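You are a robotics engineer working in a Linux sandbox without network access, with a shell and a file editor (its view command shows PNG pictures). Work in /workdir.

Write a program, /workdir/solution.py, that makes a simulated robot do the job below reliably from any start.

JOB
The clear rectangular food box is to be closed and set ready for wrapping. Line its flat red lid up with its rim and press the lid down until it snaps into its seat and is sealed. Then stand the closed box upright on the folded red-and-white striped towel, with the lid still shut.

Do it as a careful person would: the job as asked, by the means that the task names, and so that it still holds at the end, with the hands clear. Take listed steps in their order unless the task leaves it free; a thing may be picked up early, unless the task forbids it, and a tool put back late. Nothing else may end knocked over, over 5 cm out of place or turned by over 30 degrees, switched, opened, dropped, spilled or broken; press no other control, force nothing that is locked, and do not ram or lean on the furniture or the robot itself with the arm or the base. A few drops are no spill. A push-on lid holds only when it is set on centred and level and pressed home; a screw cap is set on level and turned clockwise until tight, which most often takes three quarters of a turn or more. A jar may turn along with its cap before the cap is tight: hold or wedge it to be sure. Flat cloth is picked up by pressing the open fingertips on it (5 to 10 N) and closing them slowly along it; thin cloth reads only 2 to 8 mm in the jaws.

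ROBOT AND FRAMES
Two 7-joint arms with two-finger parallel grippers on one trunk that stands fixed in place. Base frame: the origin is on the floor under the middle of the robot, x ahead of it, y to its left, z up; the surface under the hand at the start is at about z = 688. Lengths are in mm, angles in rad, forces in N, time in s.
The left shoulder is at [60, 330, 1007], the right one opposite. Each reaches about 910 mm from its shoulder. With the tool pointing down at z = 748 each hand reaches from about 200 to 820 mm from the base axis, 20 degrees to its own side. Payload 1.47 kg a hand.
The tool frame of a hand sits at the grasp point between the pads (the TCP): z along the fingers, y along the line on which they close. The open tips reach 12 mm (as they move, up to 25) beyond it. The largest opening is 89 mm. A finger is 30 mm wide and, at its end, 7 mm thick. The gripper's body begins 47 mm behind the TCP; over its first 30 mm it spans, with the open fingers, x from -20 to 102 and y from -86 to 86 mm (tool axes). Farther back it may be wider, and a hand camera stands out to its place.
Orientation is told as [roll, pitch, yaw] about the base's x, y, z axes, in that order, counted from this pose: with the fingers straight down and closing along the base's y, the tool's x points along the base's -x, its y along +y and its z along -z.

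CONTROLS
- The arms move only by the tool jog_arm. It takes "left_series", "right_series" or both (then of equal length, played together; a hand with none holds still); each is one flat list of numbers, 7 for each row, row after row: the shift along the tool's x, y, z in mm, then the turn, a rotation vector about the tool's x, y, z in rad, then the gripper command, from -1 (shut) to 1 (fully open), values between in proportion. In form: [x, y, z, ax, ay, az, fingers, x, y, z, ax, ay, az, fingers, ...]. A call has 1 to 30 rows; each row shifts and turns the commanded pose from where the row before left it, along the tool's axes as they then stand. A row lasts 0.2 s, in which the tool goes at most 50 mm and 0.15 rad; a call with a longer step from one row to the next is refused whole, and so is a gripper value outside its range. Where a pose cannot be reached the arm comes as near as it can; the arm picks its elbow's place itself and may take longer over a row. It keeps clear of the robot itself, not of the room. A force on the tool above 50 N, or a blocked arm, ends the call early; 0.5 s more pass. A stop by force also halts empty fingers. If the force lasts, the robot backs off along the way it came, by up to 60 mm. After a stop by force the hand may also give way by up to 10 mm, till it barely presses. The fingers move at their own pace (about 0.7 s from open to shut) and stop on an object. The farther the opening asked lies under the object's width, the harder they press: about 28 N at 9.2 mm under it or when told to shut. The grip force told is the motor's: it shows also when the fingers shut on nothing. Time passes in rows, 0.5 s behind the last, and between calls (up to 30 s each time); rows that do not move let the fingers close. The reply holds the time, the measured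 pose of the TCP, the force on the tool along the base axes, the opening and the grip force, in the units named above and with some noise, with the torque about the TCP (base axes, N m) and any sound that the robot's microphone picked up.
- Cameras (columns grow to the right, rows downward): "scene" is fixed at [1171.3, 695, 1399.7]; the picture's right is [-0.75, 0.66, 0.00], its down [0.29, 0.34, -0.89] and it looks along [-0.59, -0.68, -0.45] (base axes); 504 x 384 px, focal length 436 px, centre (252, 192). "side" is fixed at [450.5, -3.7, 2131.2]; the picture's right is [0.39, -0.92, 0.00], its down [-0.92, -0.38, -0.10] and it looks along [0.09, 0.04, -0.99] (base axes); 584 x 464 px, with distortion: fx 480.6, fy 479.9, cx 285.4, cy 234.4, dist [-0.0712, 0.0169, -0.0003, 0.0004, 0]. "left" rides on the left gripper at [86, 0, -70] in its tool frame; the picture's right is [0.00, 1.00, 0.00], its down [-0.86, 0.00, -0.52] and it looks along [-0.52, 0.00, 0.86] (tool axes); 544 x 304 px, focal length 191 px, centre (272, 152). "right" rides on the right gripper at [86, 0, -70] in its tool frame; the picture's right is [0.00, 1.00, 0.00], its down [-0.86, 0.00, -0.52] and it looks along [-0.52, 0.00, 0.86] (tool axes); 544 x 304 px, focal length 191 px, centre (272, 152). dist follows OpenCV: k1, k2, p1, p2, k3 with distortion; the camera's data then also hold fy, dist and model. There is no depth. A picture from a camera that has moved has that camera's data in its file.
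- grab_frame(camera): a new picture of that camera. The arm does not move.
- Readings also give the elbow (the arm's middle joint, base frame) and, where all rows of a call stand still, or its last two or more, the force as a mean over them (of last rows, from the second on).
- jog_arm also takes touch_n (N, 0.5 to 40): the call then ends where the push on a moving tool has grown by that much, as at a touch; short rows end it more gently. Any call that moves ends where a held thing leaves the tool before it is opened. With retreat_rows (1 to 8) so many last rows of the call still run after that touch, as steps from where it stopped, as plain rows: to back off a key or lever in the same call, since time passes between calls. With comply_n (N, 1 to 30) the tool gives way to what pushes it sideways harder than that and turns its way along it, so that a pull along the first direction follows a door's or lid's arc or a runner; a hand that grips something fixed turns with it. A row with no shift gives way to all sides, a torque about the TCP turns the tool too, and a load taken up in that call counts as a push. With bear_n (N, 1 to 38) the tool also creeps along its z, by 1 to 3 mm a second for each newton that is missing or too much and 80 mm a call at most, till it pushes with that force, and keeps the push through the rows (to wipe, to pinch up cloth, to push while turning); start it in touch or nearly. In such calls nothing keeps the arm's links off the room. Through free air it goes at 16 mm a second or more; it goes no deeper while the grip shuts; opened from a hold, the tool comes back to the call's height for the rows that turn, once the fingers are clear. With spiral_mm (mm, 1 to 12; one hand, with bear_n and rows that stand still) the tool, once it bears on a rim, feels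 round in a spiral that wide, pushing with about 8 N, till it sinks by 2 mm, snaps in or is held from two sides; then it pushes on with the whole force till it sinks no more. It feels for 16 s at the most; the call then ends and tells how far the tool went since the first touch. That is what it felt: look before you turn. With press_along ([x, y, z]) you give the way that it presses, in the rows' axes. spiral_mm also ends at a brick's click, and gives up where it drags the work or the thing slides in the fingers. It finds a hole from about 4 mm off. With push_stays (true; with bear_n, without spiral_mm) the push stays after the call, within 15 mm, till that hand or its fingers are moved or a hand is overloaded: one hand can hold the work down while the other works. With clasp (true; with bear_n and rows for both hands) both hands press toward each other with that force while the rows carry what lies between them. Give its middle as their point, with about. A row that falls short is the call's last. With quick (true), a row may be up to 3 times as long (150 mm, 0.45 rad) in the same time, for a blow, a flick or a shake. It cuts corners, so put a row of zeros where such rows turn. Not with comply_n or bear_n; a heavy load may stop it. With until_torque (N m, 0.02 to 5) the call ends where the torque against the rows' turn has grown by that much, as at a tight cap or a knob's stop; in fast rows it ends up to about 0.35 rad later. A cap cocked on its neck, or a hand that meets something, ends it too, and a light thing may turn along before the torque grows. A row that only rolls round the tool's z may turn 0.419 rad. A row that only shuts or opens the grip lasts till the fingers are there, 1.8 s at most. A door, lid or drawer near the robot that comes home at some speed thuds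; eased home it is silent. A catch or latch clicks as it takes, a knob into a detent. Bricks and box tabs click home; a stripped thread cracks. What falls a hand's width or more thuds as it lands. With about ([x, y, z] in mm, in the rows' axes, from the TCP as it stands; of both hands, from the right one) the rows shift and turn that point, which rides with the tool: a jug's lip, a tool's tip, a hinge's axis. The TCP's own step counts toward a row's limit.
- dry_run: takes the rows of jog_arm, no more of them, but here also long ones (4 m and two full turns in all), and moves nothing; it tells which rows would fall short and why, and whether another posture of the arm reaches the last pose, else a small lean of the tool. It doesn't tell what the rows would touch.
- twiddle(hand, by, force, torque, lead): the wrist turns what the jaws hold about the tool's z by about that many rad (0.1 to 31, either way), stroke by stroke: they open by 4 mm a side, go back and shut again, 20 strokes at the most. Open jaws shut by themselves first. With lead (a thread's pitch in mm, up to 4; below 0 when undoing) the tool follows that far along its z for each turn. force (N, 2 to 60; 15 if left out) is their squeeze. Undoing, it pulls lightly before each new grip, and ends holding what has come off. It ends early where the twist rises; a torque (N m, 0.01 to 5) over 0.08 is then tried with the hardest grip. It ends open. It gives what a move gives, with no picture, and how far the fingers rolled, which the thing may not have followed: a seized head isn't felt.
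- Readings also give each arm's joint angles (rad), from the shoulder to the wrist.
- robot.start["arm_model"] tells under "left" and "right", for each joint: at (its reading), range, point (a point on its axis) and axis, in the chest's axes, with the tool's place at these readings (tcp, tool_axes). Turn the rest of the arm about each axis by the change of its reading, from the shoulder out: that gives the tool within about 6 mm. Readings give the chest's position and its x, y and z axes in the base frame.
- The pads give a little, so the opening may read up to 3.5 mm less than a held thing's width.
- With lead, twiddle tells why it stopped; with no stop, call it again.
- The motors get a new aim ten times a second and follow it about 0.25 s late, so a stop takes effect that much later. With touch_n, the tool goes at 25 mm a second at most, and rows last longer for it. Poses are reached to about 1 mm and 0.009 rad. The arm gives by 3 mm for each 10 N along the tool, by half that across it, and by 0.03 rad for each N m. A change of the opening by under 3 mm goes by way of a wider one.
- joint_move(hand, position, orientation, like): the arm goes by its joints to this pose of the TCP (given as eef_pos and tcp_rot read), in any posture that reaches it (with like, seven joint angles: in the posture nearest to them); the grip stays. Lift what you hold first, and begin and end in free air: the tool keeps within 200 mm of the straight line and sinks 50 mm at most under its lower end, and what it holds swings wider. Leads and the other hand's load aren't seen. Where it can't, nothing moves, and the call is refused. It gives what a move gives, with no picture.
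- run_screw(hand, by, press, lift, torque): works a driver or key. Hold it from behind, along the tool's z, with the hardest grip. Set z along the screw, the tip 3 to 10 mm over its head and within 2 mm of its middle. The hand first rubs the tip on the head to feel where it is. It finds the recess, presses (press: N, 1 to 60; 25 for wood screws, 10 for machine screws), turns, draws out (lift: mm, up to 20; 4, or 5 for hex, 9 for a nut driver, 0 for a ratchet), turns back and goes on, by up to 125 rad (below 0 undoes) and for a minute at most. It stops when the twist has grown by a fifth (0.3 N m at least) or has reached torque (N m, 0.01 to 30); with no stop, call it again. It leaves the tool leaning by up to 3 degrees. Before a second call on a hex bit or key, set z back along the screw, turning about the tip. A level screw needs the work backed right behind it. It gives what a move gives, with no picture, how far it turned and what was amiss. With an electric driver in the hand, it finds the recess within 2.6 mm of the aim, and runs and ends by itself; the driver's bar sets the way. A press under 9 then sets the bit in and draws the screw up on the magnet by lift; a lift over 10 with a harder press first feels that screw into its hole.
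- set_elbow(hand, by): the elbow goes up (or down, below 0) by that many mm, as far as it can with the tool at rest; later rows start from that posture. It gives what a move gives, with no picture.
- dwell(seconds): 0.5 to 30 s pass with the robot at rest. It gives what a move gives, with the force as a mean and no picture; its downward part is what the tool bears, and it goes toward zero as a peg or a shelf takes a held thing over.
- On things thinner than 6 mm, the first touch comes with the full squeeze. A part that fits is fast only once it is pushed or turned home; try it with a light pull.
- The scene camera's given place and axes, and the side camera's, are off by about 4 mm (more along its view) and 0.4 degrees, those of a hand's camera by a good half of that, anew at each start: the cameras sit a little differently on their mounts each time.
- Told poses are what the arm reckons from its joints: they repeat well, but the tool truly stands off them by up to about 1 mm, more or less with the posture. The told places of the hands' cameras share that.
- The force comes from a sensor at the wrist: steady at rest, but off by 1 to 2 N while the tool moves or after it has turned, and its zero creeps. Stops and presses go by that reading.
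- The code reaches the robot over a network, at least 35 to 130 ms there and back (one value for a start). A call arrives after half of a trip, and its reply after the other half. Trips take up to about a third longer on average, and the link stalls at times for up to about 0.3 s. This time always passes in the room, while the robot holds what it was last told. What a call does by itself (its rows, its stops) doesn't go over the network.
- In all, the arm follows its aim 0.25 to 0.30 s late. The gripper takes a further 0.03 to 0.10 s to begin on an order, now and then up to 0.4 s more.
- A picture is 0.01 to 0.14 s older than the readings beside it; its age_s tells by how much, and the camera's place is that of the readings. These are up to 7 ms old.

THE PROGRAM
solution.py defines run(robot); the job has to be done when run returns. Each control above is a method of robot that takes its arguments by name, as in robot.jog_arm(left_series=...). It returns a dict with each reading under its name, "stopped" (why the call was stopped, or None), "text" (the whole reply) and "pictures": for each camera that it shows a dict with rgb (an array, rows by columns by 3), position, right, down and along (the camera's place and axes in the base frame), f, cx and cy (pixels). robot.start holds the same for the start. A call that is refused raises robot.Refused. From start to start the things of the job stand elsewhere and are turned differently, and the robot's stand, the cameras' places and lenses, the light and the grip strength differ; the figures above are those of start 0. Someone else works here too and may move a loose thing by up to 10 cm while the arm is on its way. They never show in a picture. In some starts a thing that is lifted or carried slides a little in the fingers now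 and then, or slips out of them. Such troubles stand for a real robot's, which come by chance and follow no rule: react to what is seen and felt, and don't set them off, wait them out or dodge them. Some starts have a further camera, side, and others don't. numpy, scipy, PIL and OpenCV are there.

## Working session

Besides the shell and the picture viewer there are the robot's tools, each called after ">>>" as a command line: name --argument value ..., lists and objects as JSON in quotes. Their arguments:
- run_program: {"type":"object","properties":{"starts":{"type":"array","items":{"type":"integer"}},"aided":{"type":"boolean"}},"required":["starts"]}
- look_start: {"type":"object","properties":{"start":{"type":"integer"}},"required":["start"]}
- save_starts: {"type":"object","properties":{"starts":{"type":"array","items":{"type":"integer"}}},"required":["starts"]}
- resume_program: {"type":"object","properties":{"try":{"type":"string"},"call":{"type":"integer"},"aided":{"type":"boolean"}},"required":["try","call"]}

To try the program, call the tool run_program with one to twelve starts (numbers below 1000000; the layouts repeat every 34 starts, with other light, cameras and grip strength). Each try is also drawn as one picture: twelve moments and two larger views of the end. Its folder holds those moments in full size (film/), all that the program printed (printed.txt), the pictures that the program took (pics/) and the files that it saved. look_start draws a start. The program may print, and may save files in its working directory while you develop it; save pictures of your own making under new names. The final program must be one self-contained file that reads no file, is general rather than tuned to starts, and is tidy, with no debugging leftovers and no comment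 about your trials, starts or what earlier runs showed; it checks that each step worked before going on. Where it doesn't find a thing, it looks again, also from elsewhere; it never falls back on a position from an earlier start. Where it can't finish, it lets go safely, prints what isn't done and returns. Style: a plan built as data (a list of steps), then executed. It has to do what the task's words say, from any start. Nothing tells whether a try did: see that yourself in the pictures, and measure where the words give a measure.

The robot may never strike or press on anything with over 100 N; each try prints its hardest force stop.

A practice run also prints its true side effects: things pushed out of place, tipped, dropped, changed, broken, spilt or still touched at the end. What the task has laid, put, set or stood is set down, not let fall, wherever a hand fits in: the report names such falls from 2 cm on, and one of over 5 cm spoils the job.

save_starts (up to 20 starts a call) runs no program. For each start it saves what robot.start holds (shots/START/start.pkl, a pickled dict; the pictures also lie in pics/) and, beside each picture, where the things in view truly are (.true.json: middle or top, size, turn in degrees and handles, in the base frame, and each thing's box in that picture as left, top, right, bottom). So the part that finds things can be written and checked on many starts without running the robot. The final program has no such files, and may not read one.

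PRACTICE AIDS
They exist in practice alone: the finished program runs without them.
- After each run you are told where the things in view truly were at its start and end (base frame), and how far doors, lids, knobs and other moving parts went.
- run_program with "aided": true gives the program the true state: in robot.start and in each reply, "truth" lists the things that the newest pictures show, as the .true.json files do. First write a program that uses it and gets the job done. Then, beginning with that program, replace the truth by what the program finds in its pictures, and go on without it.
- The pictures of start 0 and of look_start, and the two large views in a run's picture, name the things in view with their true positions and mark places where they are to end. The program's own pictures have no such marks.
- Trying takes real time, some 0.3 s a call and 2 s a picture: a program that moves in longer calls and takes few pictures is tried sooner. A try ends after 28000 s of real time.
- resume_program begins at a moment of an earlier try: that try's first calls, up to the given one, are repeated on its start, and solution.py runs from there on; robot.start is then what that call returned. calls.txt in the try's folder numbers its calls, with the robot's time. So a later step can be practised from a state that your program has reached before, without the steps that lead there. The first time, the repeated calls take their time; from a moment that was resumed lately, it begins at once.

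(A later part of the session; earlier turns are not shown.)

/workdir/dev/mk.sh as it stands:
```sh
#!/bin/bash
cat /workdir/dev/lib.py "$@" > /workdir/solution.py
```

```bash
cd /workdir; cat src/a_base.py; cat src/b_eyes.py
```

```text
"""Close the clear food box with its red lid and stand it on the striped towel.

The lid is wider than a gripper opens, so both hands clasp it by its ends. The open box is first
slid to a place that both arms reach. The closed box is carried by its body, under the lid's skirt.
Poses are 4 x 4 matrices (mm); a thing's frame lies under its middle, with x along its long side.
"""
import itertools
import math
from collections import namedtuple

import cv2
import numpy as np
from scipy.spatial.transform import Rotation

HANDS = ("left", "right")
DEG = math.pi / 180

Size = namedtuple("Size", "length width height corner")
BOX = Size(162, 90, 61, 21)         # at the rim
LID = Size(170, 98, 27, 25)         # standing on its two end tabs
TOWEL = Size(161, 161, 17, 6)
TAB_DROP = 10                       # how far the tabs hang below the lid's skirt
SEAT = 40.5                         # height of the shut lid's frame over the box's
PANEL = 23                          # height of the lid's sunken middle in its own frame

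OPEN = 89                           # the jaws' widest opening
TIP = 24                            # shut fingertips reach this far past the TCP


class Setback(Exception):
    """A step did not work, or things are not as it expected."""


# ---------------------------------------------------------------------------------------- geometry

def shift(x=0.0, y=0.0, z=0.0):
    offset = np.stack(np.broadcast_arrays(x, y, z), -1)
    pose = np.tile(np.eye(4), offset.shape[:-1] + (1, 1))
    pose[..., :3, 3] = offset
    return pose


def turn(axis, angle):
    i, j = {"x": (1, 2), "y": (2, 0), "z": (0, 1)}[axis]
    pose = np.tile(np.eye(4), np.shape(angle) + (1, 1))
    pose[..., i, i] = pose[..., j, j] = np.cos(angle)
    pose[..., j, i], pose[..., i, j] = np.sin(angle), -np.sin(angle)
    return pose


def place(x, y, z, yaw):
    return shift(x, y, z) @ turn("z", yaw)


def at(pose):
    return pose[..., :3, 3]


def yaw_of(pose):
    return np.arctan2(pose[..., 1, 0], pose[..., 0, 0])


def tilt_of(pose):
    return math.acos(min(1.0, pose[2, 2]))


def levelled(pose, z):
    return place(pose[..., 0, 3], pose[..., 1, 3], z, yaw_of(pose))


def leftward(pose):
    """The same place of a symmetric thing, with its x axis pointing to the robot's left."""
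    return pose @ turn("z", np.where(pose[..., 1, 0] < 0, math.pi, 0.0))


def facing(pose, like):
    """The same place of a symmetric thing, turned end for end if that is nearer to `like`."""
    return pose @ turn("z", math.pi * (pose[:3, 0] @ like[:3, 0] < 0))


def wrap(angle, period=2 * math.pi):
    return (angle + period / 2) % period - period / 2


def apart(a, b):
    """Level distance between two poses."""
    return np.linalg.norm(at(a)[..., :2] - at(b)[..., :2], axis=-1)


def drift(a, b):
    """About how far the ends of the box or the lid move from one pose to the other."""
    return apart(a, b) + LID.length / 2 * abs(wrap(yaw_of(a) - yaw_of(b), math.pi))


def between(a, b, share):
    """The level pose that share of the way from a to b."""
    point = at(a) + share * (at(b) - at(a))
    return place(*np.moveaxis(point, -1, 0), yaw_of(a) + share * wrap(yaw_of(b) - yaw_of(a)))


def apply(pose, points):
    return points @ np.swapaxes(pose[..., :3, :3], -1, -2) + at(pose)[..., None, :]


def outline(size, z=0.0, inset=0.0, step=6.0):
    """Evenly spaced points round a thing's rounded rectangle, anticlockwise."""
    angle = np.concatenate([np.linspace(k, k + 1, 12) for k in range(4)]) * math.pi / 2
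    signs = np.repeat([[1, 1], [-1, 1], [-1, -1], [1, -1]], 12, 0)
    points = (signs * (np.array(size[:2]) / 2 - size.corner)
              + (size.corner - inset) * np.c_[np.cos(angle), np.sin(angle)])
    points = resample(points, round(2 * (size.length + size.width - size.corner) / step))
    return np.c_[points, np.full(len(points), z)]


def resample(loop, count):
    closed = np.vstack([loop, loop[:1]])
    run = np.r_[0, np.cumsum(np.linalg.norm(np.diff(closed, axis=0), axis=1))]
    marks = np.linspace(0, run[-1], count, endpoint=False)
    return np.stack([np.interp(marks, run, column) for column in closed.T], 1)


def outside(points, pose, size):
    """Level distance of the points from a thing's outline, below zero within it."""
    local = (points[..., :2] - pose[:2, 3]) @ pose[:2, :2]
    over = np.abs(local) - (np.array(size[:2]) / 2 - size.corner)
    return np.linalg.norm(over.clip(0), axis=-1) + over.max(-1).clip(None, 0) - size.corner


# ------------------------------------------------------------------------------------------- grips

DOWN = np.diag([-1.0, 1.0, -1.0, 1.0])      # the tool at roll, pitch and yaw zero
AHEAD = turn("z", math.pi) @ DOWN           # fingers down, camera toward +x
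WALL_LEAN = 6 * DEG                         # the box's walls taper by this much
BODY_GRIP = shift(-57, 0, 23.5) @ AHEAD @ turn("y", 67 * DEG)


def face_grip(facing, distance, along, z, outward, side, lean):
    """The tool from above at an upright face of a thing, closing across that face. The wrist leans
    off the face by `outward`, and by `lean` away from the camera, which is on the given side."""
    return (turn("z", facing) @ shift(distance, along, z) @ turn("y", outward)
            @ turn("z", side * math.pi / 2) @ AHEAD @ turn("y", lean))


def wall_grip(wall, along, side, lean, tip=0.0):
    """A pinch on one of the open box's four walls; `tip` leans it further, for more reach."""
    distance = np.where(wall % 2, BOX.width, BOX.length) / 2 - 5
    return face_grip(wall * math.pi / 2, distance, along, BOX.height - 1, WALL_LEAN + tip, side, lean)


def clasp_grip(hand, lean, gap=0.0, z=0.0):
    """Shut fingers that bear with their step on the lid's tab, both cameras on its -y side."""
    facing, side = (0.0, -1) if hand == "left" else (math.pi, 1)
    return face_grip(facing, LID.length / 2 + gap, 0, 21 + z, 13 * DEG, side, lean) @ shift(0, 13 * side, -14)


def backed(pose, distance):
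    """The tool drawn back along its own axis."""
    return pose @ shift(z=-distance)


# ------------------------------------------------------------------------------------------ seeing

LID_HULL = np.vstack([outline(Size(168, 96.5, 0, 29.5), z, inset, 4) for z, inset in ((8, 0), (24.5, 0), (26.5, 2), (27.5, 7.5))]
                     + [list(itertools.product((-84, 84), (-19, 19), [0]))])
TAPER = 12
NEAREST = 20
RIM = outline(Size(161, 89, 0, 26), BOX.height, 0, 4)
BOX_HULL = np.vstack([RIM, outline(Size(161, 89, 0, 26), 2, TAPER, 4)])
OPEN_FINGERS = [np.array([[x, side * y, z] for x in (-16, 14.5) for y, z in ((45, 11), (51.5, 11), (53.5, -25), (45, -25))])
                for side in (-1, 1)]

# How a thing is looked for: the map that shows it, its outline, the heights of its foot and its
# top, how far the foot is set in, the grain of the search, and the widths of the patches to wipe
# from the map and of the gaps to fill in it.
Look = namedtuple("Look", "channel size foot top taper cell wipe fill")
LOOKS = {"lid": Look("red", Size(169, 97, 0, 29), 8, 26, 0, 8, 40, 0),
         "box": Look("tint", Size(161, 89, 0, 26), 2, BOX.height, TAPER, 4, 0, 0),
         "towel": Look("red", TOWEL, 2, TOWEL.height - 2, 0, 8, 0, 24)}


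class View:
    """A picture's camera, and maps of it in which a thing stands about 1 above its surroundings:
    "red" for the lid and the towel, "tint" for the clear box's faint tint. NaN means unknown."""

    def __init__(self, picture, error, correction=0.0):
        self.eye = np.array(picture["position"], float) + correction
        self.axes = np.array([picture[name] for name in ("right", "down", "along")], float)
        self.focal = np.array([picture["f"], picture.get("fy", picture["f"])])
        self.centre = np.array([picture["cx"], picture["cy"]]) - 0.5
        self.dist = picture.get("dist", np.zeros(5))
        self.error = error
        rgb = cv2.GaussianBlur(picture["rgb"].astype(np.float32), (0, 0), 0.6) + 1
        least, most = rgb.min(2), rgb.max(2)
        unclipped = most < 252
        white = np.median(rgb[unclipped & (least >= np.percentile(least[unclipped], 70))], 0)
        r, g, b = np.moveaxis(rgb * (white.mean() / white), 2, 0)
        green = np.where(unclipped, np.log(g / r), 0)
        pale = (least > 0.35 * white.min()) & (np.abs(green) < 0.13) & (np.abs(np.log(b / g)) < 0.2)
        pale = cv2.erode(np.uint8(pale), np.ones((3, 3))) > 0
        self.maps = {"red": (((r - g - np.abs(g - b)) / (r + 25) - 0.06) / 0.24).clip(0, 1),
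                     "tint": np.where(pale, (green - 0.12 * np.log(g)) / 0.034, np.float32(math.nan))}

    def depth(self, points):
        return (points - self.eye) @ self.axes[2]

    def project(self, points):
        x, y, depth = np.moveaxis((points - self.eye) @ self.axes.T, -1, 0)
        x, y = (np.where(depth > NEAREST, value / depth.clip(NEAREST), 9) for value in (x, y))
        k1, k2, p1, p2, k3 = self.dist
        rr = (x * x + y * y).clip(None, 4)
        scale = 1 + rr * (k1 + rr * (k2 + rr * k3))
        return self.centre + self.focal * np.stack([x * scale + 2 * p1 * x * y + p2 * (rr + 2 * x * x),
                                                    y * scale + 2 * p2 * x * y + p1 * (rr + 2 * y * y)], -1)

    def sample(self, channel, points):
        pixels = self.project(points).astype(np.float32)
        return cv2.remap(self.maps[channel], pixels, None, cv2.INTER_LINEAR, borderValue=math.nan)

    def hide(self, points):
        """Make unknown what lies behind these points' hull."""
        if self.depth(points).min() > NEAREST:
            for values in self.maps.values():
                cv2.fillConvexPoly(values, cv2.convexHull(self.project(points).round().astype(np.int32)), math.nan)

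    def edges(self, channel, hull, pose, reach):
        """Where the map falls off near a convex hull's silhouette. For those of its 100 points
        that have such an edge: the point in the hull's frame, the normal and the offset of the
        plane through the edge and the camera, and the size of a pixel there."""
        points = apply(pose, hull)
        points = points[self.depth(points) > NEAREST]
        if len(points) < len(hull) / 3:
            return np.empty((0, 8))
        points = resample(points[cv2.convexHull(np.float32(self.project(points)), returnPoints=False)[:, 0]], 100)
        normals = np.cross(np.roll(points, -1, 0) - np.roll(points, 1, 0), points - self.eye)
        normals /= np.linalg.norm(normals, axis=1, keepdims=True)
        pixel = np.linalg.norm(points - self.eye, axis=1) / self.focal[0]
        offsets = np.outer(np.maximum(max(reach / 12, 0.7), 0.6 * pixel), np.arange(-15, 16))
        profile = self.sample(channel, points[:, None] + offsets[..., None] * normals[:, None])
        profile = (np.roll(profile, 1, 0) + profile + np.roll(profile, -1, 0)) / 3
        fall = np.nan_to_num(sum(profile[:, 3 - k:28 - k] - profile[:, 3 + k:28 + k] for k in (1, 2, 3)) / 3)
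        offsets = offsets[:, 3:-3]
        pick = np.arange(len(points)), (fall / (1 + (offsets / (reach + 2 * pixel[:, None])) ** 2)).argmax(1)
        marks = np.c_[apply(np.linalg.inv(pose), points), normals, (points * normals).sum(1) + offsets[pick], pixel]
        return marks[fall[pick] > 0.4]


def fit(views, channel, hulls, start, spread, reaches):
    """The pose near `start` that lays the hulls' silhouettes on the edges in the views, and the
    share of them that then fits in each view. `spread` is how far the pose may be off along and
    about the base's axes. Each camera may also be off, by its error."""
    pose, slips = start.copy(), np.zeros((len(views), 3))
    errors = [view.error * math.hypot(1, np.linalg.norm(at(start) - view.eye) / 500) for view in views]
    stiffness = np.r_[spread, np.repeat(errors, 3)] ** -2.0
    for reach in reaches:
        marks = [np.vstack([view.edges(channel, hull, shift(*slip) @ pose, reach) for hull in hulls])
                 for view, slip in zip(views, slips)]
        owner = np.repeat(np.eye(len(views)), [len(part) for part in marks], 0)
        points, normals, levels, pixel = np.split(np.vstack(marks), [3, 6, 7], 1)
        noise = np.hypot(0.6, 0.5 * pixel[:, 0])
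        for scale in np.hypot(noise, reach / np.array([[2], [4], [6]])):
            arms = points @ pose[:3, :3].T
            miss = levels[:, 0] - (normals * (arms + at(pose) + owner @ slips)).sum(1)
            slopes = np.c_[normals, np.cross(arms, normals), np.repeat(owner, 3, 1) * np.tile(normals, len(views))]
            pulls = slopes.T * (0.5 * scale / (scale ** 2 + miss ** 2)) ** 2
            turned = Rotation.from_matrix(pose[:3, :3] @ start[:3, :3].T).as_rotvec()
            gone = np.r_[at(pose) - at(start), turned, slips.ravel()]
            step = np.linalg.solve(pulls @ slopes + np.diag(stiffness), pulls @ miss - stiffness * gone)
            pose[:3, 3] += step[:3]
            pose[:3, :3] = Rotation.from_rotvec(step[3:6]).as_matrix() @ pose[:3, :3]
            slips += step[6:].reshape(-1, 3)
    return pose, (np.abs(miss) < 2 * noise) @ owner / 100 / len(hulls)


def slopes(views, look, plane, near_side):
    """The sum of the views' slopes on a level plane, each of length 1 at the most. A thing's foot
    bounds it on a camera's near side and its top on the far side; only that side's slopes count."""
    total = np.zeros((2,) + plane.shape[:2], np.float32)
    for view in views:
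        values = view.sample(look.channel, plane)
        known = np.float32(np.isfinite(values))
        values = np.nan_to_num(values)
        for operation, width in ((cv2.MORPH_OPEN, look.wipe), (cv2.MORPH_CLOSE, look.fill)):
            values = cv2.morphologyEx(values, operation, np.ones((width // look.cell | 1,) * 2))
        values, weight = (cv2.GaussianBlur(part, (0, 0), 1) for part in (values * known, known))
        slope = np.array(np.gradient(values / weight.clip(0.01))[::-1])
        steepness = np.hypot(*slope)
        x, y, z = np.moveaxis(plane - view.eye, -1, 0)
        near = slope[0] * x + slope[1] * y > -z * steepness * look.taper / (look.top - look.foot)
        total += slope / np.maximum(0.2, steepness) * ((near == near_side) & (weight > 0.8))
    return total



def search(views, look, centre, radius, count=1):
    """The level poses, at the centre's height and within `radius` of it, whose silhouettes agree
    best with the slopes in the views, each with its score: 1 for a full match in one view."""
    margin = math.ceil(math.hypot(*look.size[:2]) / 2 / look.cell) + 1
    ticks = np.arange(-margin - radius // look.cell, margin + radius // look.cell + 1) * look.cell
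    yaws = np.linspace(0, math.pi, 180 // look.cell, endpoint=False)
    scores = np.zeros((len(yaws),) + (len(ticks) - 2 * margin,) * 2, np.float32)
    for height, inset, near_side in ((look.foot, look.taper, True), (look.top, 0, False)):
        field = slopes(views, look, centre + np.stack(np.broadcast_arrays(ticks, ticks[:, None], height), -1), near_side)
        for score, ring in zip(scores, apply(turn("z", yaws), outline(look.size, 0, inset, 2))):
            run_x, run_y, _ = (np.roll(ring, -1, 0) - np.roll(ring, 1, 0)).T
            x, y, _ = (ring / look.cell + margin).round().astype(int).T
            for part, inward in zip(field, (-run_y, run_x)):
                kernel = np.zeros((2 * margin + 1,) * 2, np.float32)
                np.add.at(kernel, (y, x), inward / np.hypot(run_x, run_y).sum())
                score += cv2.matchTemplate(part, kernel, cv2.TM_CCORR)
    peaks = scores.max(0)
    y, x = np.nonzero(peaks == cv2.dilate(peaks, np.ones((7, 7))))
    y, x = np.array([y, x])[:, np.argsort(-peaks[y, x])[:count]]
    poses = place(centre[0] + ticks[x + margin], centre[1] + ticks[y + margin], centre[2], yaws[scores[:, y, x].argmax(0)])
    return list(zip(peaks[y, x], poses))


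def find_lid(views, spot, radius, heights, before=None):
    """The lid's pose, tilt included; None unless some view shows most of its outline."""
    matches = [match for z in heights for match in search(views, LOOKS["lid"], np.r_[spot[:2], z], radius)]
    starts = [pose for _, pose in sorted(matches, key=lambda match: -match[0])[:3]] + ([] if before is None else [before])
    pose, shares = max((fit(views, "red", [LID_HULL], start, (99, 99, 40, 0.1, 0.1, 1), (24, 12, 6, 3)) for start in starts),
                       key=lambda result: result[1].sum())
    find_lid.info = shares
    return pose if shares.max() > 0.55 else None


def find_box(views, centre, radius, before=None):
    """The open box's pose on the counter, and how much of its outline the views show in all.
    A place that fits hardly better than the one it had before is not believed."""
    starts = [(0.0, pose) for _, pose in search(views, LOOKS["box"], centre, radius, 6)]
    results = []
    for bonus, start in starts + ([] if before is None else [(0.08, before)]):
        pose, shares = fit(views, "tint", [RIM, BOX_HULL], start, (20, 20, 0.5, 1e-3, 1e-3, 0.3), (12, 6, 3, 3))
        results.append((shares.sum() + bonus, pose, shares.sum()))
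    find_box.info = np.array([max(results, key=lambda result: result[0])[2]])
    return max(results, key=lambda result: result[0])[1:]


def find_towel(views, lid, centre, radius, before=None):
    """The towel's pose. While too much of it is hidden to tell otherwise, it is where it was."""
    for view in views:
        view.hide(apply(lid, LID_HULL * [1.12, 1.15, 1]))
    (score, pose), = search(views, LOOKS["towel"], centre, radius)
    find_towel.info = np.array([score, 0 if before is None else search(views, LOOKS["towel"], at(before), 0)[0][0]])
    if score > 0.7 and (before is None or score > 1.3 * search(views, LOOKS["towel"], at(before), 0)[0][0]):
        return pose
    return before


def camera_error(picture, backdrop, tool):
    """How far a hand's camera sits from its told place, in the tool's axes, going by where it shows
    the open fingers. `backdrop` is a grey picture in which they are dark on a light ground."""
    view = View(picture, 0.01)
    view.maps["dark"] = np.float32(backdrop) / -50
    seen, _ = fit([view], "dark", OPEN_FINGERS, tool, (6, 6, 6, 1e-4, 1e-4, 1e-4), (8, 4, 2, 2))
    return (at(tool) - at(seen)) @ tool[:3, :3]
```

```bash
cd /workdir; cat src/b_aided.py; cat src/c_arms.py; cat src/z_debug.py; cat src/mk.sh
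```

```text
import pickle
np.set_printoptions(precision=1, suppress=True, linewidth=170)
NAMES = {'lid': 'lid', 'box': 'food box', 'towel': 'folded tea towel'}
class Eyes:
    def __init__(self, rig):
        self.rig = rig; self.truth = {t['name']: t for t in rig.now['truth']}; self.log = []
        self.fixed = [c for c in rig.now['pictures'] if c not in HANDS]
        self.mounts = {}
        for hand in HANDS:
            pic, back = rig.now['pictures'][hand], np.linalg.inv(rig.pose(hand))
            self.mounts[hand] = (apply(back, np.array([pic['position']]))[0], back[:3, :3] @ pic['along'])
    def take(self, hands):
        pics = {}
        for c in list(hands) + self.fixed:
            rep = self.rig.call('grab_frame', camera=c); pics[c] = rep['pictures'][c]
            for t in rep['truth']: self.truth[t['name']] = t
        return pics
    def true(self, name):
        t = self.truth[NAMES[name]]
        z = {'lid': t['centre'][2] - 18.5, 'box': t['centre'][2] - 30.5, 'towel': 910}[name]
        pose = place(*t['centre'], t['yaw'] * DEG)
        axis = np.array([1.0, 0, 0])
        if name == 'lid' and 'food box' in self.truth:
            up = np.subtract(t['centre'], self.truth['food box']['centre'])
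            if np.linalg.norm(up) < 40 and np.hypot(*up[:2]) > 0: axis = pose[:3, :3].T @ np.array([-up[1], up[0], 0]) / np.hypot(*up[:2])
        tilt = np.eye(4); tilt[:3, :3] = Rotation.from_rotvec(axis * t['tilt'] * DEG * (t['tilt'] > 2)).as_matrix()
        return pose @ tilt @ shift(z=z - t['centre'][2])
    def note(self, what, pics, job, before=None):
        rec = dict(what=what, pics=pics, truth={k: self.truth.get(v) for k, v in NAMES.items()}, before=before, holding=job.holding, clock=self.rig.now['clock'],
                   hands={h: (self.rig.pose(h), self.rig.width(h)) for h in HANDS})
        self.log.append(0); pickle.dump(rec, open('look%03d.pkl' % len(self.log), 'wb'))
        print('         ', len(self.log), what, [(k, t['centre'], t['yaw'], t['tilt']) for k, t in rec['truth'].items() if t and (k == what or what == 'survey')], 'w', [self.rig.width(h) for h in HANDS], self.rig.sounds)
    def find(self, name, pics, before, job):
        self.note(name, pics, job, before)
        if name == 'lid' and job.holding == 'lid' and apart(self.true(name), before) > 30: return before
        return facing(self.true(name), before)
    def survey(self, pics, job):
        self.note('survey', pics, job)
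        if job.lid_home is not None and not job.sealed() and self.truth['lid']['centre'][2] > 990: job.box = self.true('box'); job.lid = job.lid_home; return True
        if any(v not in self.truth for v in NAMES.values()): return False
        job.counter = job.counter or 910
        job.lid, job.box, job.towel = self.true('lid'), self.true('box'), self.true('towel')
        return True


# -------------------------------------------------------------------------------------------- arms

class Chain:
    """One arm's kinematics in the base frame, for many postures at once."""

    def __init__(self, model, chest, chest_axes):
        to_base = np.array(chest_axes, float)
        self.zero = np.array(model["at"], float)
        self.low, self.high = np.array(model["range"], float).T
        self.low[3], self.high[3] = 0.55, 2.8           # the elbow neither stretched nor folded
        self.low[5] = 0.2                               # the wrist bent, always the same way
        self.points = np.array(model["point"]) @ to_base + chest
        self.axes = np.array(model["axis"]) @ to_base
        self.axes /= np.linalg.norm(self.axes, axis=1, keepdims=True)
        self.cross = np.cross(np.eye(3), self.axes[:, None])
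        self.tool = shift(*np.array(model["tcp"]) @ to_base + chest)
        self.tool[:3, :3] = Rotation.from_matrix((np.array(model["tool_axes"]) @ to_base).T).as_matrix()
        self.shoulder = shift(*self.points[0])

    def forward(self, q):
        """The tool's poses, and each joint's place and axis."""
        angle = (q - self.zero)[..., None, None]
        turns = np.eye(3) + np.sin(angle) * self.cross + (1 - np.cos(angle)) * (self.cross @ self.cross)
        moved = shift(np.zeros(len(q)))
        points, axes = np.empty((2, len(q), 7, 3))
        for i in range(7):
            points[:, i] = moved[:, :3, :3] @ self.points[i] + at(moved)
            axes[:, i] = moved[:, :3, :3] @ self.axes[i]
            moved[:, :3, :3] = moved[:, :3, :3] @ turns[:, i]
            moved[:, :3, 3] = points[:, i] - moved[:, :3, :3] @ self.points[i]
        return moved @ self.tool, points, axes

    def guess(self, poses):
        wrist = at(backed(poses, 200)) - at(self.shoulder)
        q = np.tile([0, 0.1, 0, 1.7, 0, 1.5, 0], (len(poses), 1))
        q[:, 0] = np.arctan2(wrist[:, 1], wrist[:, 0])
        rest = np.linalg.inv(self.forward(q)[0]) @ poses
        q[:, 6] = np.arctan2(rest[:, 1, 0] - rest[:, 0, 1], rest[:, 0, 0] + rest[:, 1, 1])
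        return q

    def solve(self, poses, seed=None, floor=-math.inf):
        """Elbow-up postures for the poses and the room they leave, in rad to the nearest joint
        limit; below zero where a pose is out of reach or the wrist would touch the floor level."""
        q = self.guess(poses) if seed is None else seed.copy()
        todo = np.arange(len(q))
        for _ in range(25):
            tool, points, axes = self.forward(q[todo])
            twist = poses[todo, :3, :3] @ np.swapaxes(tool[:, :3, :3], 1, 2)
            miss = np.c_[(at(poses[todo]) - at(tool)) / 300, Rotation.from_matrix(twist).as_rotvec()]
            columns = np.concatenate([np.cross(axes, at(tool)[:, None] - points) / 300, axes], 2)
            columns[:, 2] = 0
            damped = np.swapaxes(columns, 1, 2) @ columns + 2e-3 * np.eye(6)
            step = (columns @ np.linalg.solve(damped, miss[..., None]))[..., 0]
            q[todo] += step / np.maximum(1, np.abs(step).max(1, keepdims=True) / 0.4)
            todo = todo[np.linalg.norm(miss, axis=1) > 4e-3]
            if not len(todo):
                break
        if seed is None:
            q[:, 6] = wrap(q[:, 6])
        room = np.minimum(q - self.low, self.high - q).min(1)
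        _, points, axes = self.forward(q)
        wrist = np.minimum(points[:, 5, 2], points[:, 5, 2] + 60 * axes[:, 5, 2]) - 45
        room = np.minimum(room, (wrist - floor) / 100)
        room[todo] = -1
        return q, room

    def room(self, path, floor=-math.inf):
        """The least room along a path, given as a list of equally shaped arrays of poses."""
        path = np.broadcast_arrays(*path)
        least = np.full(path[0].shape[:-2], math.inf).ravel()
        alive, q = np.arange(len(least)), None
        for poses in path:
            if len(alive):
                q, room = self.solve(poses.reshape(-1, 4, 4)[alive], q, floor)
                least[alive] = np.minimum(least[alive], room)
                alive, q = alive[room > 0], q[room > 0]
        return least.reshape(path[0].shape[:-2])


class Rig:
    """The robot's controls in terms of poses, with the latest readings."""

    def __init__(self, robot):
        self.robot = robot
        self.now = dict(robot.start)
        self.chains = {hand: Chain(self.now["arm_model"][hand], self.now["chest position"], self.now["chest axes"])
                       for hand in HANDS}
        self.opening = {hand: self.width(hand) for hand in HANDS}
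        self.sounds = []

    def call(self, control, **arguments):
        reply = getattr(self.robot, control)(**arguments)
        self.now.update(reply)
        self.sounds += [line for line in reply["text"].splitlines() if line.startswith("heard")]
        return reply

    def pose(self, hand):
        pose = shift(*self.now[hand + "_eef_pos"])
        pose[:3, :3] = Rotation.from_euler("xyz", self.now[hand + "_tcp_rot"]).as_matrix()
        return pose @ DOWN

    def width(self, hand):
        return self.now[hand + "_width"]

    def force(self, hand):
        return np.array(self.now[hand + "_wrist_force"])

    def command(self, hand):
        return min(1.0, 2 * self.opening[hand] / OPEN - 1)

    def rows(self, paths, step, about=None):
        """Each hand's rows through its poses, all hands reaching their n-th pose together."""
        poses = {hand: self.pose(hand) for hand in paths}
        points = {hand: np.r_[0.0, 0, 0, 1] if about is None else np.linalg.solve(pose, np.r_[about, 1])
                  for hand, pose in poses.items()}
        rows = {hand: [] for hand in paths}
        for goals in zip(*paths.values()):
            legs = {hand: ((goal - poses[hand])[:3] @ points[hand],
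                           Rotation.from_matrix(poses[hand][:3, :3].T @ goal[:3, :3]).as_rotvec())
                    for hand, goal in zip(paths, goals)}
            count = math.ceil(max(max(np.linalg.norm(way) / step, np.linalg.norm(twist) / min(0.14, step / 120), 1)
                                  for way, twist in legs.values()))
            for (hand, (way, twist)), goal in zip(legs.items(), goals):
                for k in range(count):
                    axes = poses[hand][:3, :3] @ Rotation.from_rotvec(twist * k / count).as_matrix()
                    rows[hand].append([*way @ axes / count, *twist / count, self.command(hand)])
                poses[hand] = goal
        return rows

    def play(self, rows, **options):
        """Run the rows; False if the robot ended them early."""
        for first in range(0, len(next(iter(rows.values()))), 30):
            series = {hand + "_series": np.ravel(part[first:first + 30]).tolist() for hand, part in rows.items()}
            reply = self.call("jog_arm", **series, **options)
            if reply["stopped"]:
                return False
        return True

    def still(self, hand, count):
        return [[0.0] * 6 + [self.command(hand)]] * count

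    def miss(self, hand, goal):
        return np.linalg.norm(at(backed(self.pose(hand), 100)) - at(backed(goal, 100)))

    def move(self, paths, step=40):
        """Take the hands through their poses, `step` mm a row, and check that they arrive."""
        if not self.play(self.rows(paths, step)):
            raise Setback("a move was stopped: %s" % self.now["stopped"])
        for tolerance in (2.5, 8):
            late = {hand: path[-1:] for hand, path in paths.items() if self.miss(hand, path[-1]) > tolerance}
            if late and (tolerance == 8 or not self.play(self.rows(late, step))):
                raise Setback("the %s hand did not get to its place" % next(iter(late)))

    def feel(self, paths, step=5, touch=3):
        """Move gently; True if a hand touched something on the way."""
        return not self.play(self.rows(paths, step), touch_n=touch)

    def travel(self, goals):
        """Straight through free air, each wrist turning the way round that its joints allow."""
        shares = np.linspace(0, 1, 7)[1:, None]
        paths = {}
        for hand, goal in goals.items():
            chain, start = self.chains[hand], at(self.pose(hand))
            q = np.array(self.now[hand + "_joint angles"])
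            path = chain.forward(q + shares * (chain.solve(goal[None])[0] - q))[0]
            path[:, :3, 3] = start + shares * (at(goal) - start)
            paths[hand] = [*path[:-1], goal]
        self.move(paths, 48)

    def swing(self, hand, goal):
        """Go by the joints, into the elbow-up posture."""
        like = self.chains[hand].solve(goal[None])[0][0]
        angles = Rotation.from_matrix((goal @ DOWN)[:3, :3]).as_euler("xyz")
        self.call("joint_move", hand=hand, position=at(goal).tolist(), orientation=angles.tolist(), like=like.tolist())
        if self.miss(hand, goal) > 15:
            raise Setback("the %s arm did not get into its posture" % hand)

    def fingers(self, hand, opening):
        self.opening[hand] = opening
        self.play({hand: self.still(hand, 2)})

    def clasp(self, paths, middle, step):
        """Carry what lies between the hands, pressing on it from both sides."""
        rows = {hand: part + self.still(hand, 2) for hand, part in self.rows(paths, step, middle).items()}
        about = np.linalg.solve(self.pose("right"), np.r_[middle, 1])[:3]
        return self.play(rows, clasp=True, bear_n=15, about=about.tolist())




_call = Rig.call
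def _logged(self, control, **a):
    import traceback
    self.count = getattr(self, 'count', 0) + 1
    where = [f.name for f in traceback.extract_stack()[:-1] if f.name not in ('call', 'play', '<module>', 'run', '_run_code', '_run_module_as_main')][-4:]
    try:
        reply = _call(self, control, **a)
    except Exception as e:
        open('log.txt', 'a').write('%d %s REFUSED %s %s\n' % (self.count, control, where, e)); raise
    with open('log.txt', 'a') as f:
        if control == 'grab_frame':
            f.write('%d grab %s\n' % (self.count, a['camera']))
        else:
            opts = {k: (len(v) // 7 if k.endswith('series') else v) for k, v in a.items() if k not in ('about', 'like', 'position', 'orientation')}
            f.write('%d t=%.1f %s %s %s\n' % (self.count, reply['clock'], control, '>'.join(where), opts))
            for h in HANDS:
                if h + '_series' in a or a.get('hand') == h:
                    f.write('      %-5s p %s r %s F %s T %s w %.1f g %.0f q %s\n' % (h, np.round(reply[h + '_eef_pos'], 1).tolist(), np.round(np.degrees(reply[h + '_tcp_rot']), 1).tolist(), reply[h + '_wrist_force'], reply[h + '_torque'], reply[h + '_width'], reply[h + '_gripper_force'], np.round(reply[h + '_joint angles'], 2).tolist()))
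            f.write('      truth %s\n' % [(t['name'][:6], t['centre'], t['yaw'], t['tilt']) for t in reply.get('truth', []) if t['name'] in ('lid', 'food box')])
            for line in reply['text'].splitlines():
                if not line.startswith(('left_', 'right_', 'clock', 'chest')) and 'joints allow' not in line: f.write('      | %s\n' % line[:300])
    return reply
Rig.call = _logged

import builtins
def print(*a):
    text = ' '.join(map(str, a))
    open('notes.txt', 'a').write(text + '\n'); open('log.txt', 'a').write('## ' + text + '\n')
    if 'setback' in text or 'one:' in text: builtins.print(text.strip())
#!/bin/bash
cd /workdir/src; cat a_base.py $1 c_arms.py d_plan.py e_steps.py $2 > /workdir/solution.py; python -m pyflakes /workdir/solution.py 2>/dev/null; python -c "import ast;ast.parse(open('/workdir/solution.py').read())"
```

```bash
cd /workdir; cat src/d_plan.py
```

```text
# ---------------------------------------------------------------------------------------- planning

LID_LIFT = BOX.height + 12          # the carried lid's tabs clear the rim
BOX_LIFT = TOWEL.height + 15        # the carried box clears the towel
PEEP = shift(0, 75, LID_LIFT)       # from here, beside the box, the clasping hands' cameras see its rim
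NUDGE = shift(6, 14, SEAT + 1.5)    # seating the lid pushes the box about this far
HEEL = np.array([[x, y, 0] for x in (-150, -200) for y in (-22, 22)])      # in the gripped box's frame
REACH_IN = 75                       # the body grip is entered from this far back


def options(*choices):
    """All combinations of the choices, one array for each."""
    return np.array(list(itertools.product(*choices)), float).T


def strain(room):
    """The cost of a posture with that much room."""
    return np.where(room > 0.03, 150 * (0.45 - room).clip(0), math.inf)


def best(costs):
    """Along the first axis: the cheapest option's index and its cost."""
    return costs.argmin(0), costs.min(0)


def plan_clasp(chains, lid, boxes):
    """For each place of the box, each hand's lean for taking the lid there, and the cost."""
    lid, boxes = leftward(lid), leftward(boxes)
    lifted = levelled(lid, boxes[0, 2, 3] + LID_LIFT)
    path = [lid, lifted, between(lifted, boxes @ PEEP, 0.5), boxes @ PEEP, boxes @ shift(-8, -7, LID_LIFT),
            boxes @ NUDGE, boxes @ NUDGE @ shift(z=45)]
    leans = np.array([0, 12, 24, -8]) * DEG
    chosen, total = {}, 0
    for hand in HANDS:
        grips = clasp_grip(hand, leans)[:, None]
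        room = chains[hand].room([lid @ clasp_grip(hand, leans, 20, 75)[:, None]] + [pose @ grips for pose in path])
        index, cost = best(strain(room) + np.abs(leans[:, None]) / DEG / 2)
        chosen[hand], total = leans[index], total + cost
    return chosen, total + 0.1 * np.abs(yaw_of(boxes) - yaw_of(lid)) / DEG


def plan_press(chains, lids):
    """For each place of the seated lid: the hand and the pose that touch its middle, and the cost."""
    poses, costs = [], []
    for hand in HANDS:
        out = at(lids) - at(chains[hand].shoulder)
        poses.append(place(*at(lids).T, np.arctan2(out[:, 1], out[:, 0])) @ shift(z=PANEL + TIP) @ AHEAD)
        costs.append(strain(chains[hand].room([backed(poses[-1], 40), poses[-1]])))
    index, cost = best(np.array(costs))
    return index, np.array(poses)[index, np.arange(len(lids))], cost


def carry_path(boxes, towel, cleared, swivel):
    """The closed box's poses to the towel. It goes by way of `cleared`, the place that the lid has
    left, since that is known to be free."""
    lifted = levelled(boxes, towel[2, 3] + BOX_LIFT)
    goal = place(*at(towel), yaw_of(boxes) + swivel) @ shift(z=TOWEL.height)
    detour = np.where(apart(boxes, towel) > TOWEL.length, 0.6, 0.0)[..., None]
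    corner = lifted.copy()
    corner[..., :2, 3] += detour * (at(cleared) - at(boxes))[..., :2]
    over = levelled(goal, towel[2, 3] + BOX_LIFT)
    return [lifted, corner, between(corner, over, 0.5), over, goal]


def nearest_hand(chains, thing):
    return min(HANDS, key=lambda hand: apart(chains[hand].shoulder, thing))


def plan_carry(chains, boxes, towel, cleared):
    """For each place of the closed box, gripped at its -x end by the hand on the towel's side: the
    turn on the way to the towel, and the cost. The wrist runs low in this grip, so it is kept from
    going much further out than the box, among the other things on the counter."""
    swivels = np.arange(-45, 46, 15) * DEG
    path = [boxes] + carry_path(boxes, towel, cleared, swivels[:, None])
    tools = [backed(boxes @ BODY_GRIP, REACH_IN)] + [pose @ BODY_GRIP for pose in path]
    room = chains[nearest_hand(chains, towel)].room(tools + [backed(tools[-1], REACH_IN)], towel[2, 3] + 10)
    beyond = np.maximum(*(apart(pose @ shift(-330), np.eye(4)) - apart(pose, np.eye(4)) for pose in (boxes, path[-1])))
    risk = np.where(beyond < 140, 0.1 * beyond.clip(0), math.inf)
    index, cost = best(strain(room) + risk + np.abs(swivels[:, None]) / DEG / 10)
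    return swivels[index], np.where(heel_is_clear(boxes, towel), cost, math.inf)


def heel_is_clear(boxes, towel):
    """Whether the gripper's heel, which hangs low in the body grip, stays off the towel."""
    raised = boxes[..., 2, 3] > towel[2, 3] + TOWEL.height / 2
    return raised | (outside(apply(boxes, HEEL), towel, TOWEL).min(-1) > 5)


def plan_drag(chains, box, towel, cleared):
    """The hand, its pose on the lid and a place, toward `cleared`, where the closed box can be gripped."""
    share, spin = options((0.2, 0.35, 0.5, 0.65, 0.8), np.arange(0, 360, 15) * DEG)
    goals = box @ turn("z", spin)
    goals[:, :2, 3] += np.outer(share, at(cleared) - at(box))[:, :2]
    cost = plan_carry(chains, goals, towel, cleared)[1] + 40 * share + 0.3 * np.abs(wrap(spin, math.pi)) / DEG
    cost[outside(apply(goals, outline(BOX)), towel, TOWEL).min(-1) < 10] = math.inf
    goal = facing(goals[cost.argmin()], box)
    side, lean = options((-1, 1), np.array([0, 15]) * DEG)
    grips = shift(z=SEAT + PANEL + 16) @ turn("z", side * math.pi / 2) @ AHEAD @ turn("y", lean)
    path = [box @ shift(z=50), box, between(box, goal, 0.5), goal, goal @ shift(z=50)]
    costs = np.array([strain(chains[hand].room([pose @ grips for pose in path])) + lean / DEG for hand in HANDS])
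    if not np.isfinite(cost.min() + costs.min()):
        raise Setback("the closed box is out of reach")
    hand, index = np.unravel_index(costs.argmin(), costs.shape)
    return HANDS[hand], grips[index], goal


def clearance(boxes, lid, towel):
    """How far the box keeps from the towel, the lid and the fingers that will clasp the lid."""
    rim = apply(boxes, outline(BOX, step=15))
    fingers = Size(LID.length + 80, 30, 0, 5)
    return np.min([outside(rim, *other).min(-1) for other in ((lid, LID), (lid, fingers), (towel, TOWEL))], 0)


def workable(chains, boxes, lid, towel):
    """The cost of closing the box at each of these places and carrying it off by its -x end."""
    closed = boxes.copy()
    closed[:, :2, 3] = at(leftward(boxes) @ NUDGE)[:, :2]
    cost = np.where(heel_is_clear(closed, towel) & (clearance(closed, lid, towel) > 4), 0.0, math.inf)
    for part in (lambda some: plan_press(chains, closed[some] @ shift(z=SEAT)),
                 lambda some: plan_carry(chains, closed[some], towel, lid),
                 lambda some: plan_clasp(chains, lid, boxes[some])):
        alive = np.isfinite(cost)
        if alive.any():
            cost[alive] += part(alive)[-1]
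    return cost


def slide_path(box, goals, lid, spin):
    """The open box's poses to each goal: it does its turning while still clear of the lid."""
    away = at(goals) - at(lid)
    spare = (165 / np.linalg.norm(away, axis=-1, keepdims=True) - 1).clip(0)
    way = at(goals) + spare * away - at(box)
    path = [place(*np.moveaxis(at(box) + share * way, -1, 0), yaw_of(box) + share ** 1.5 * spin)
            for share in np.linspace(0, 1, 7)[1:]]
    return path + [place(*np.moveaxis(at(goals), -1, 0), yaw_of(box) + spin)]


def work_place(chains, box, lid, towel):
    """The best place for closing the box, on the free stretch between the lid and the box."""
    way = at(box) - at(lid)
    along, across, yaw = options(range(100, 221, 15), range(-75, 76, 25), np.arange(0, 360, 10) * DEG)
    spots = at(place(*at(lid), math.atan2(way[1], way[0])) @ shift(along, across))
    goals = place(spots[:, 0], spots[:, 1], box[2, 3], yaw)
    spin = wrap(yaw - yaw_of(box), math.pi)
    free = np.min([clearance(pose, lid, towel) for pose in slide_path(box, goals, lid, spin)[1:]], 0)
    keep = (free > 8) & (clearance(goals, lid, towel) > 18)
    cost = workable(chains, goals[keep], lid, towel) + 0.3 * np.abs(across[keep]) + 0.1 * along[keep]
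    if not np.isfinite(cost).any():
        raise Setback("no place for the box suits both arms")
    return goals[keep][cost.argmin()]


def plan_slide(chains, box, goal, lid):
    """The hand, the pinch (as taken and as carried) and the box's path to the goal. Where no pinch
    lasts all the way, the path leaves some of the turning to a second pinch."""
    wall, along, side, lean, tip = options(range(4), (0, -40, 40), (-1, 1), np.array([0, 12, 24, 34]) * DEG,
                                           np.array([0, 10, 20]) * DEG)
    keep = (wall % 2 == 1) | (along == 0)
    wall, along, side, lean, tip = (values[keep] for values in (wall, along, side, lean, tip))
    taken, carried = wall_grip(wall, along, side, lean, tip), wall_grip(wall, along, side, lean)
    effort = 0.5 * lean / DEG + 3 * tip / DEG + 0.1 * np.abs(along) + 12 * (wall % 2 == 0)
    spin = wrap(yaw_of(goal) - yaw_of(box), math.pi)
    plans = []
    for hand, share in itertools.product(HANDS, (1, 0.5, 0)):
        path = slide_path(box, goal, lid, share * spin)[:None if share == 1 else -1]
        tools = [backed(box @ taken, 60), box @ taken, path[0] @ taken, path[1] @ taken]
        tools += [pose @ carried for pose in path[2:]]
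        index, cost = best(strain(chains[hand].room(tools + [backed(tools[-1], 60)])) + effort + 150 * (1 - share))
        plans.append((cost, hand, taken[index], carried[index], path))
    cost, *plan = min(plans, key=lambda entry: entry[0])
    if not np.isfinite(cost):
        raise Setback("the box is out of reach")
    return plan


def plan_view(chains, mounts, thing):
    """The hand and the pose from which its camera looks down on a thing best."""
    back, height, slant = options((0, 60, 120, 180, 260, -50), (240, 300), np.array([0, 30, -30]) * DEG)
    plans = []
    for hand in HANDS:
        out = at(thing) - at(chains[hand].shoulder)
        eye, along = mounts[hand]
        lean = np.arctan2(back, height - BOX.height) + math.atan2(-along[0], along[2]) - 12 * DEG
        poses = (place(*at(thing), math.atan2(out[1], out[0]) + slant) @ shift(-back, 0, height)
                 @ AHEAD @ turn("y", lean) @ shift(*-eye))
        low = poses[:, 2, 3] < thing[2, 3] + 140
        index, cost = best(strain(chains[hand].room([poses])) + 0.2 * np.abs(back) + 0.1 * height
                           + 10 * np.abs(slant) + np.where(low, math.inf, 0))
        cost += 100 * (hand != nearest_hand(chains, thing))
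        plans.append((cost, hand, poses[index]))
    cost, *plan = min(plans, key=lambda entry: entry[0])
    if not np.isfinite(cost):
        raise Setback("no hand can look at that place")
    return plan
```

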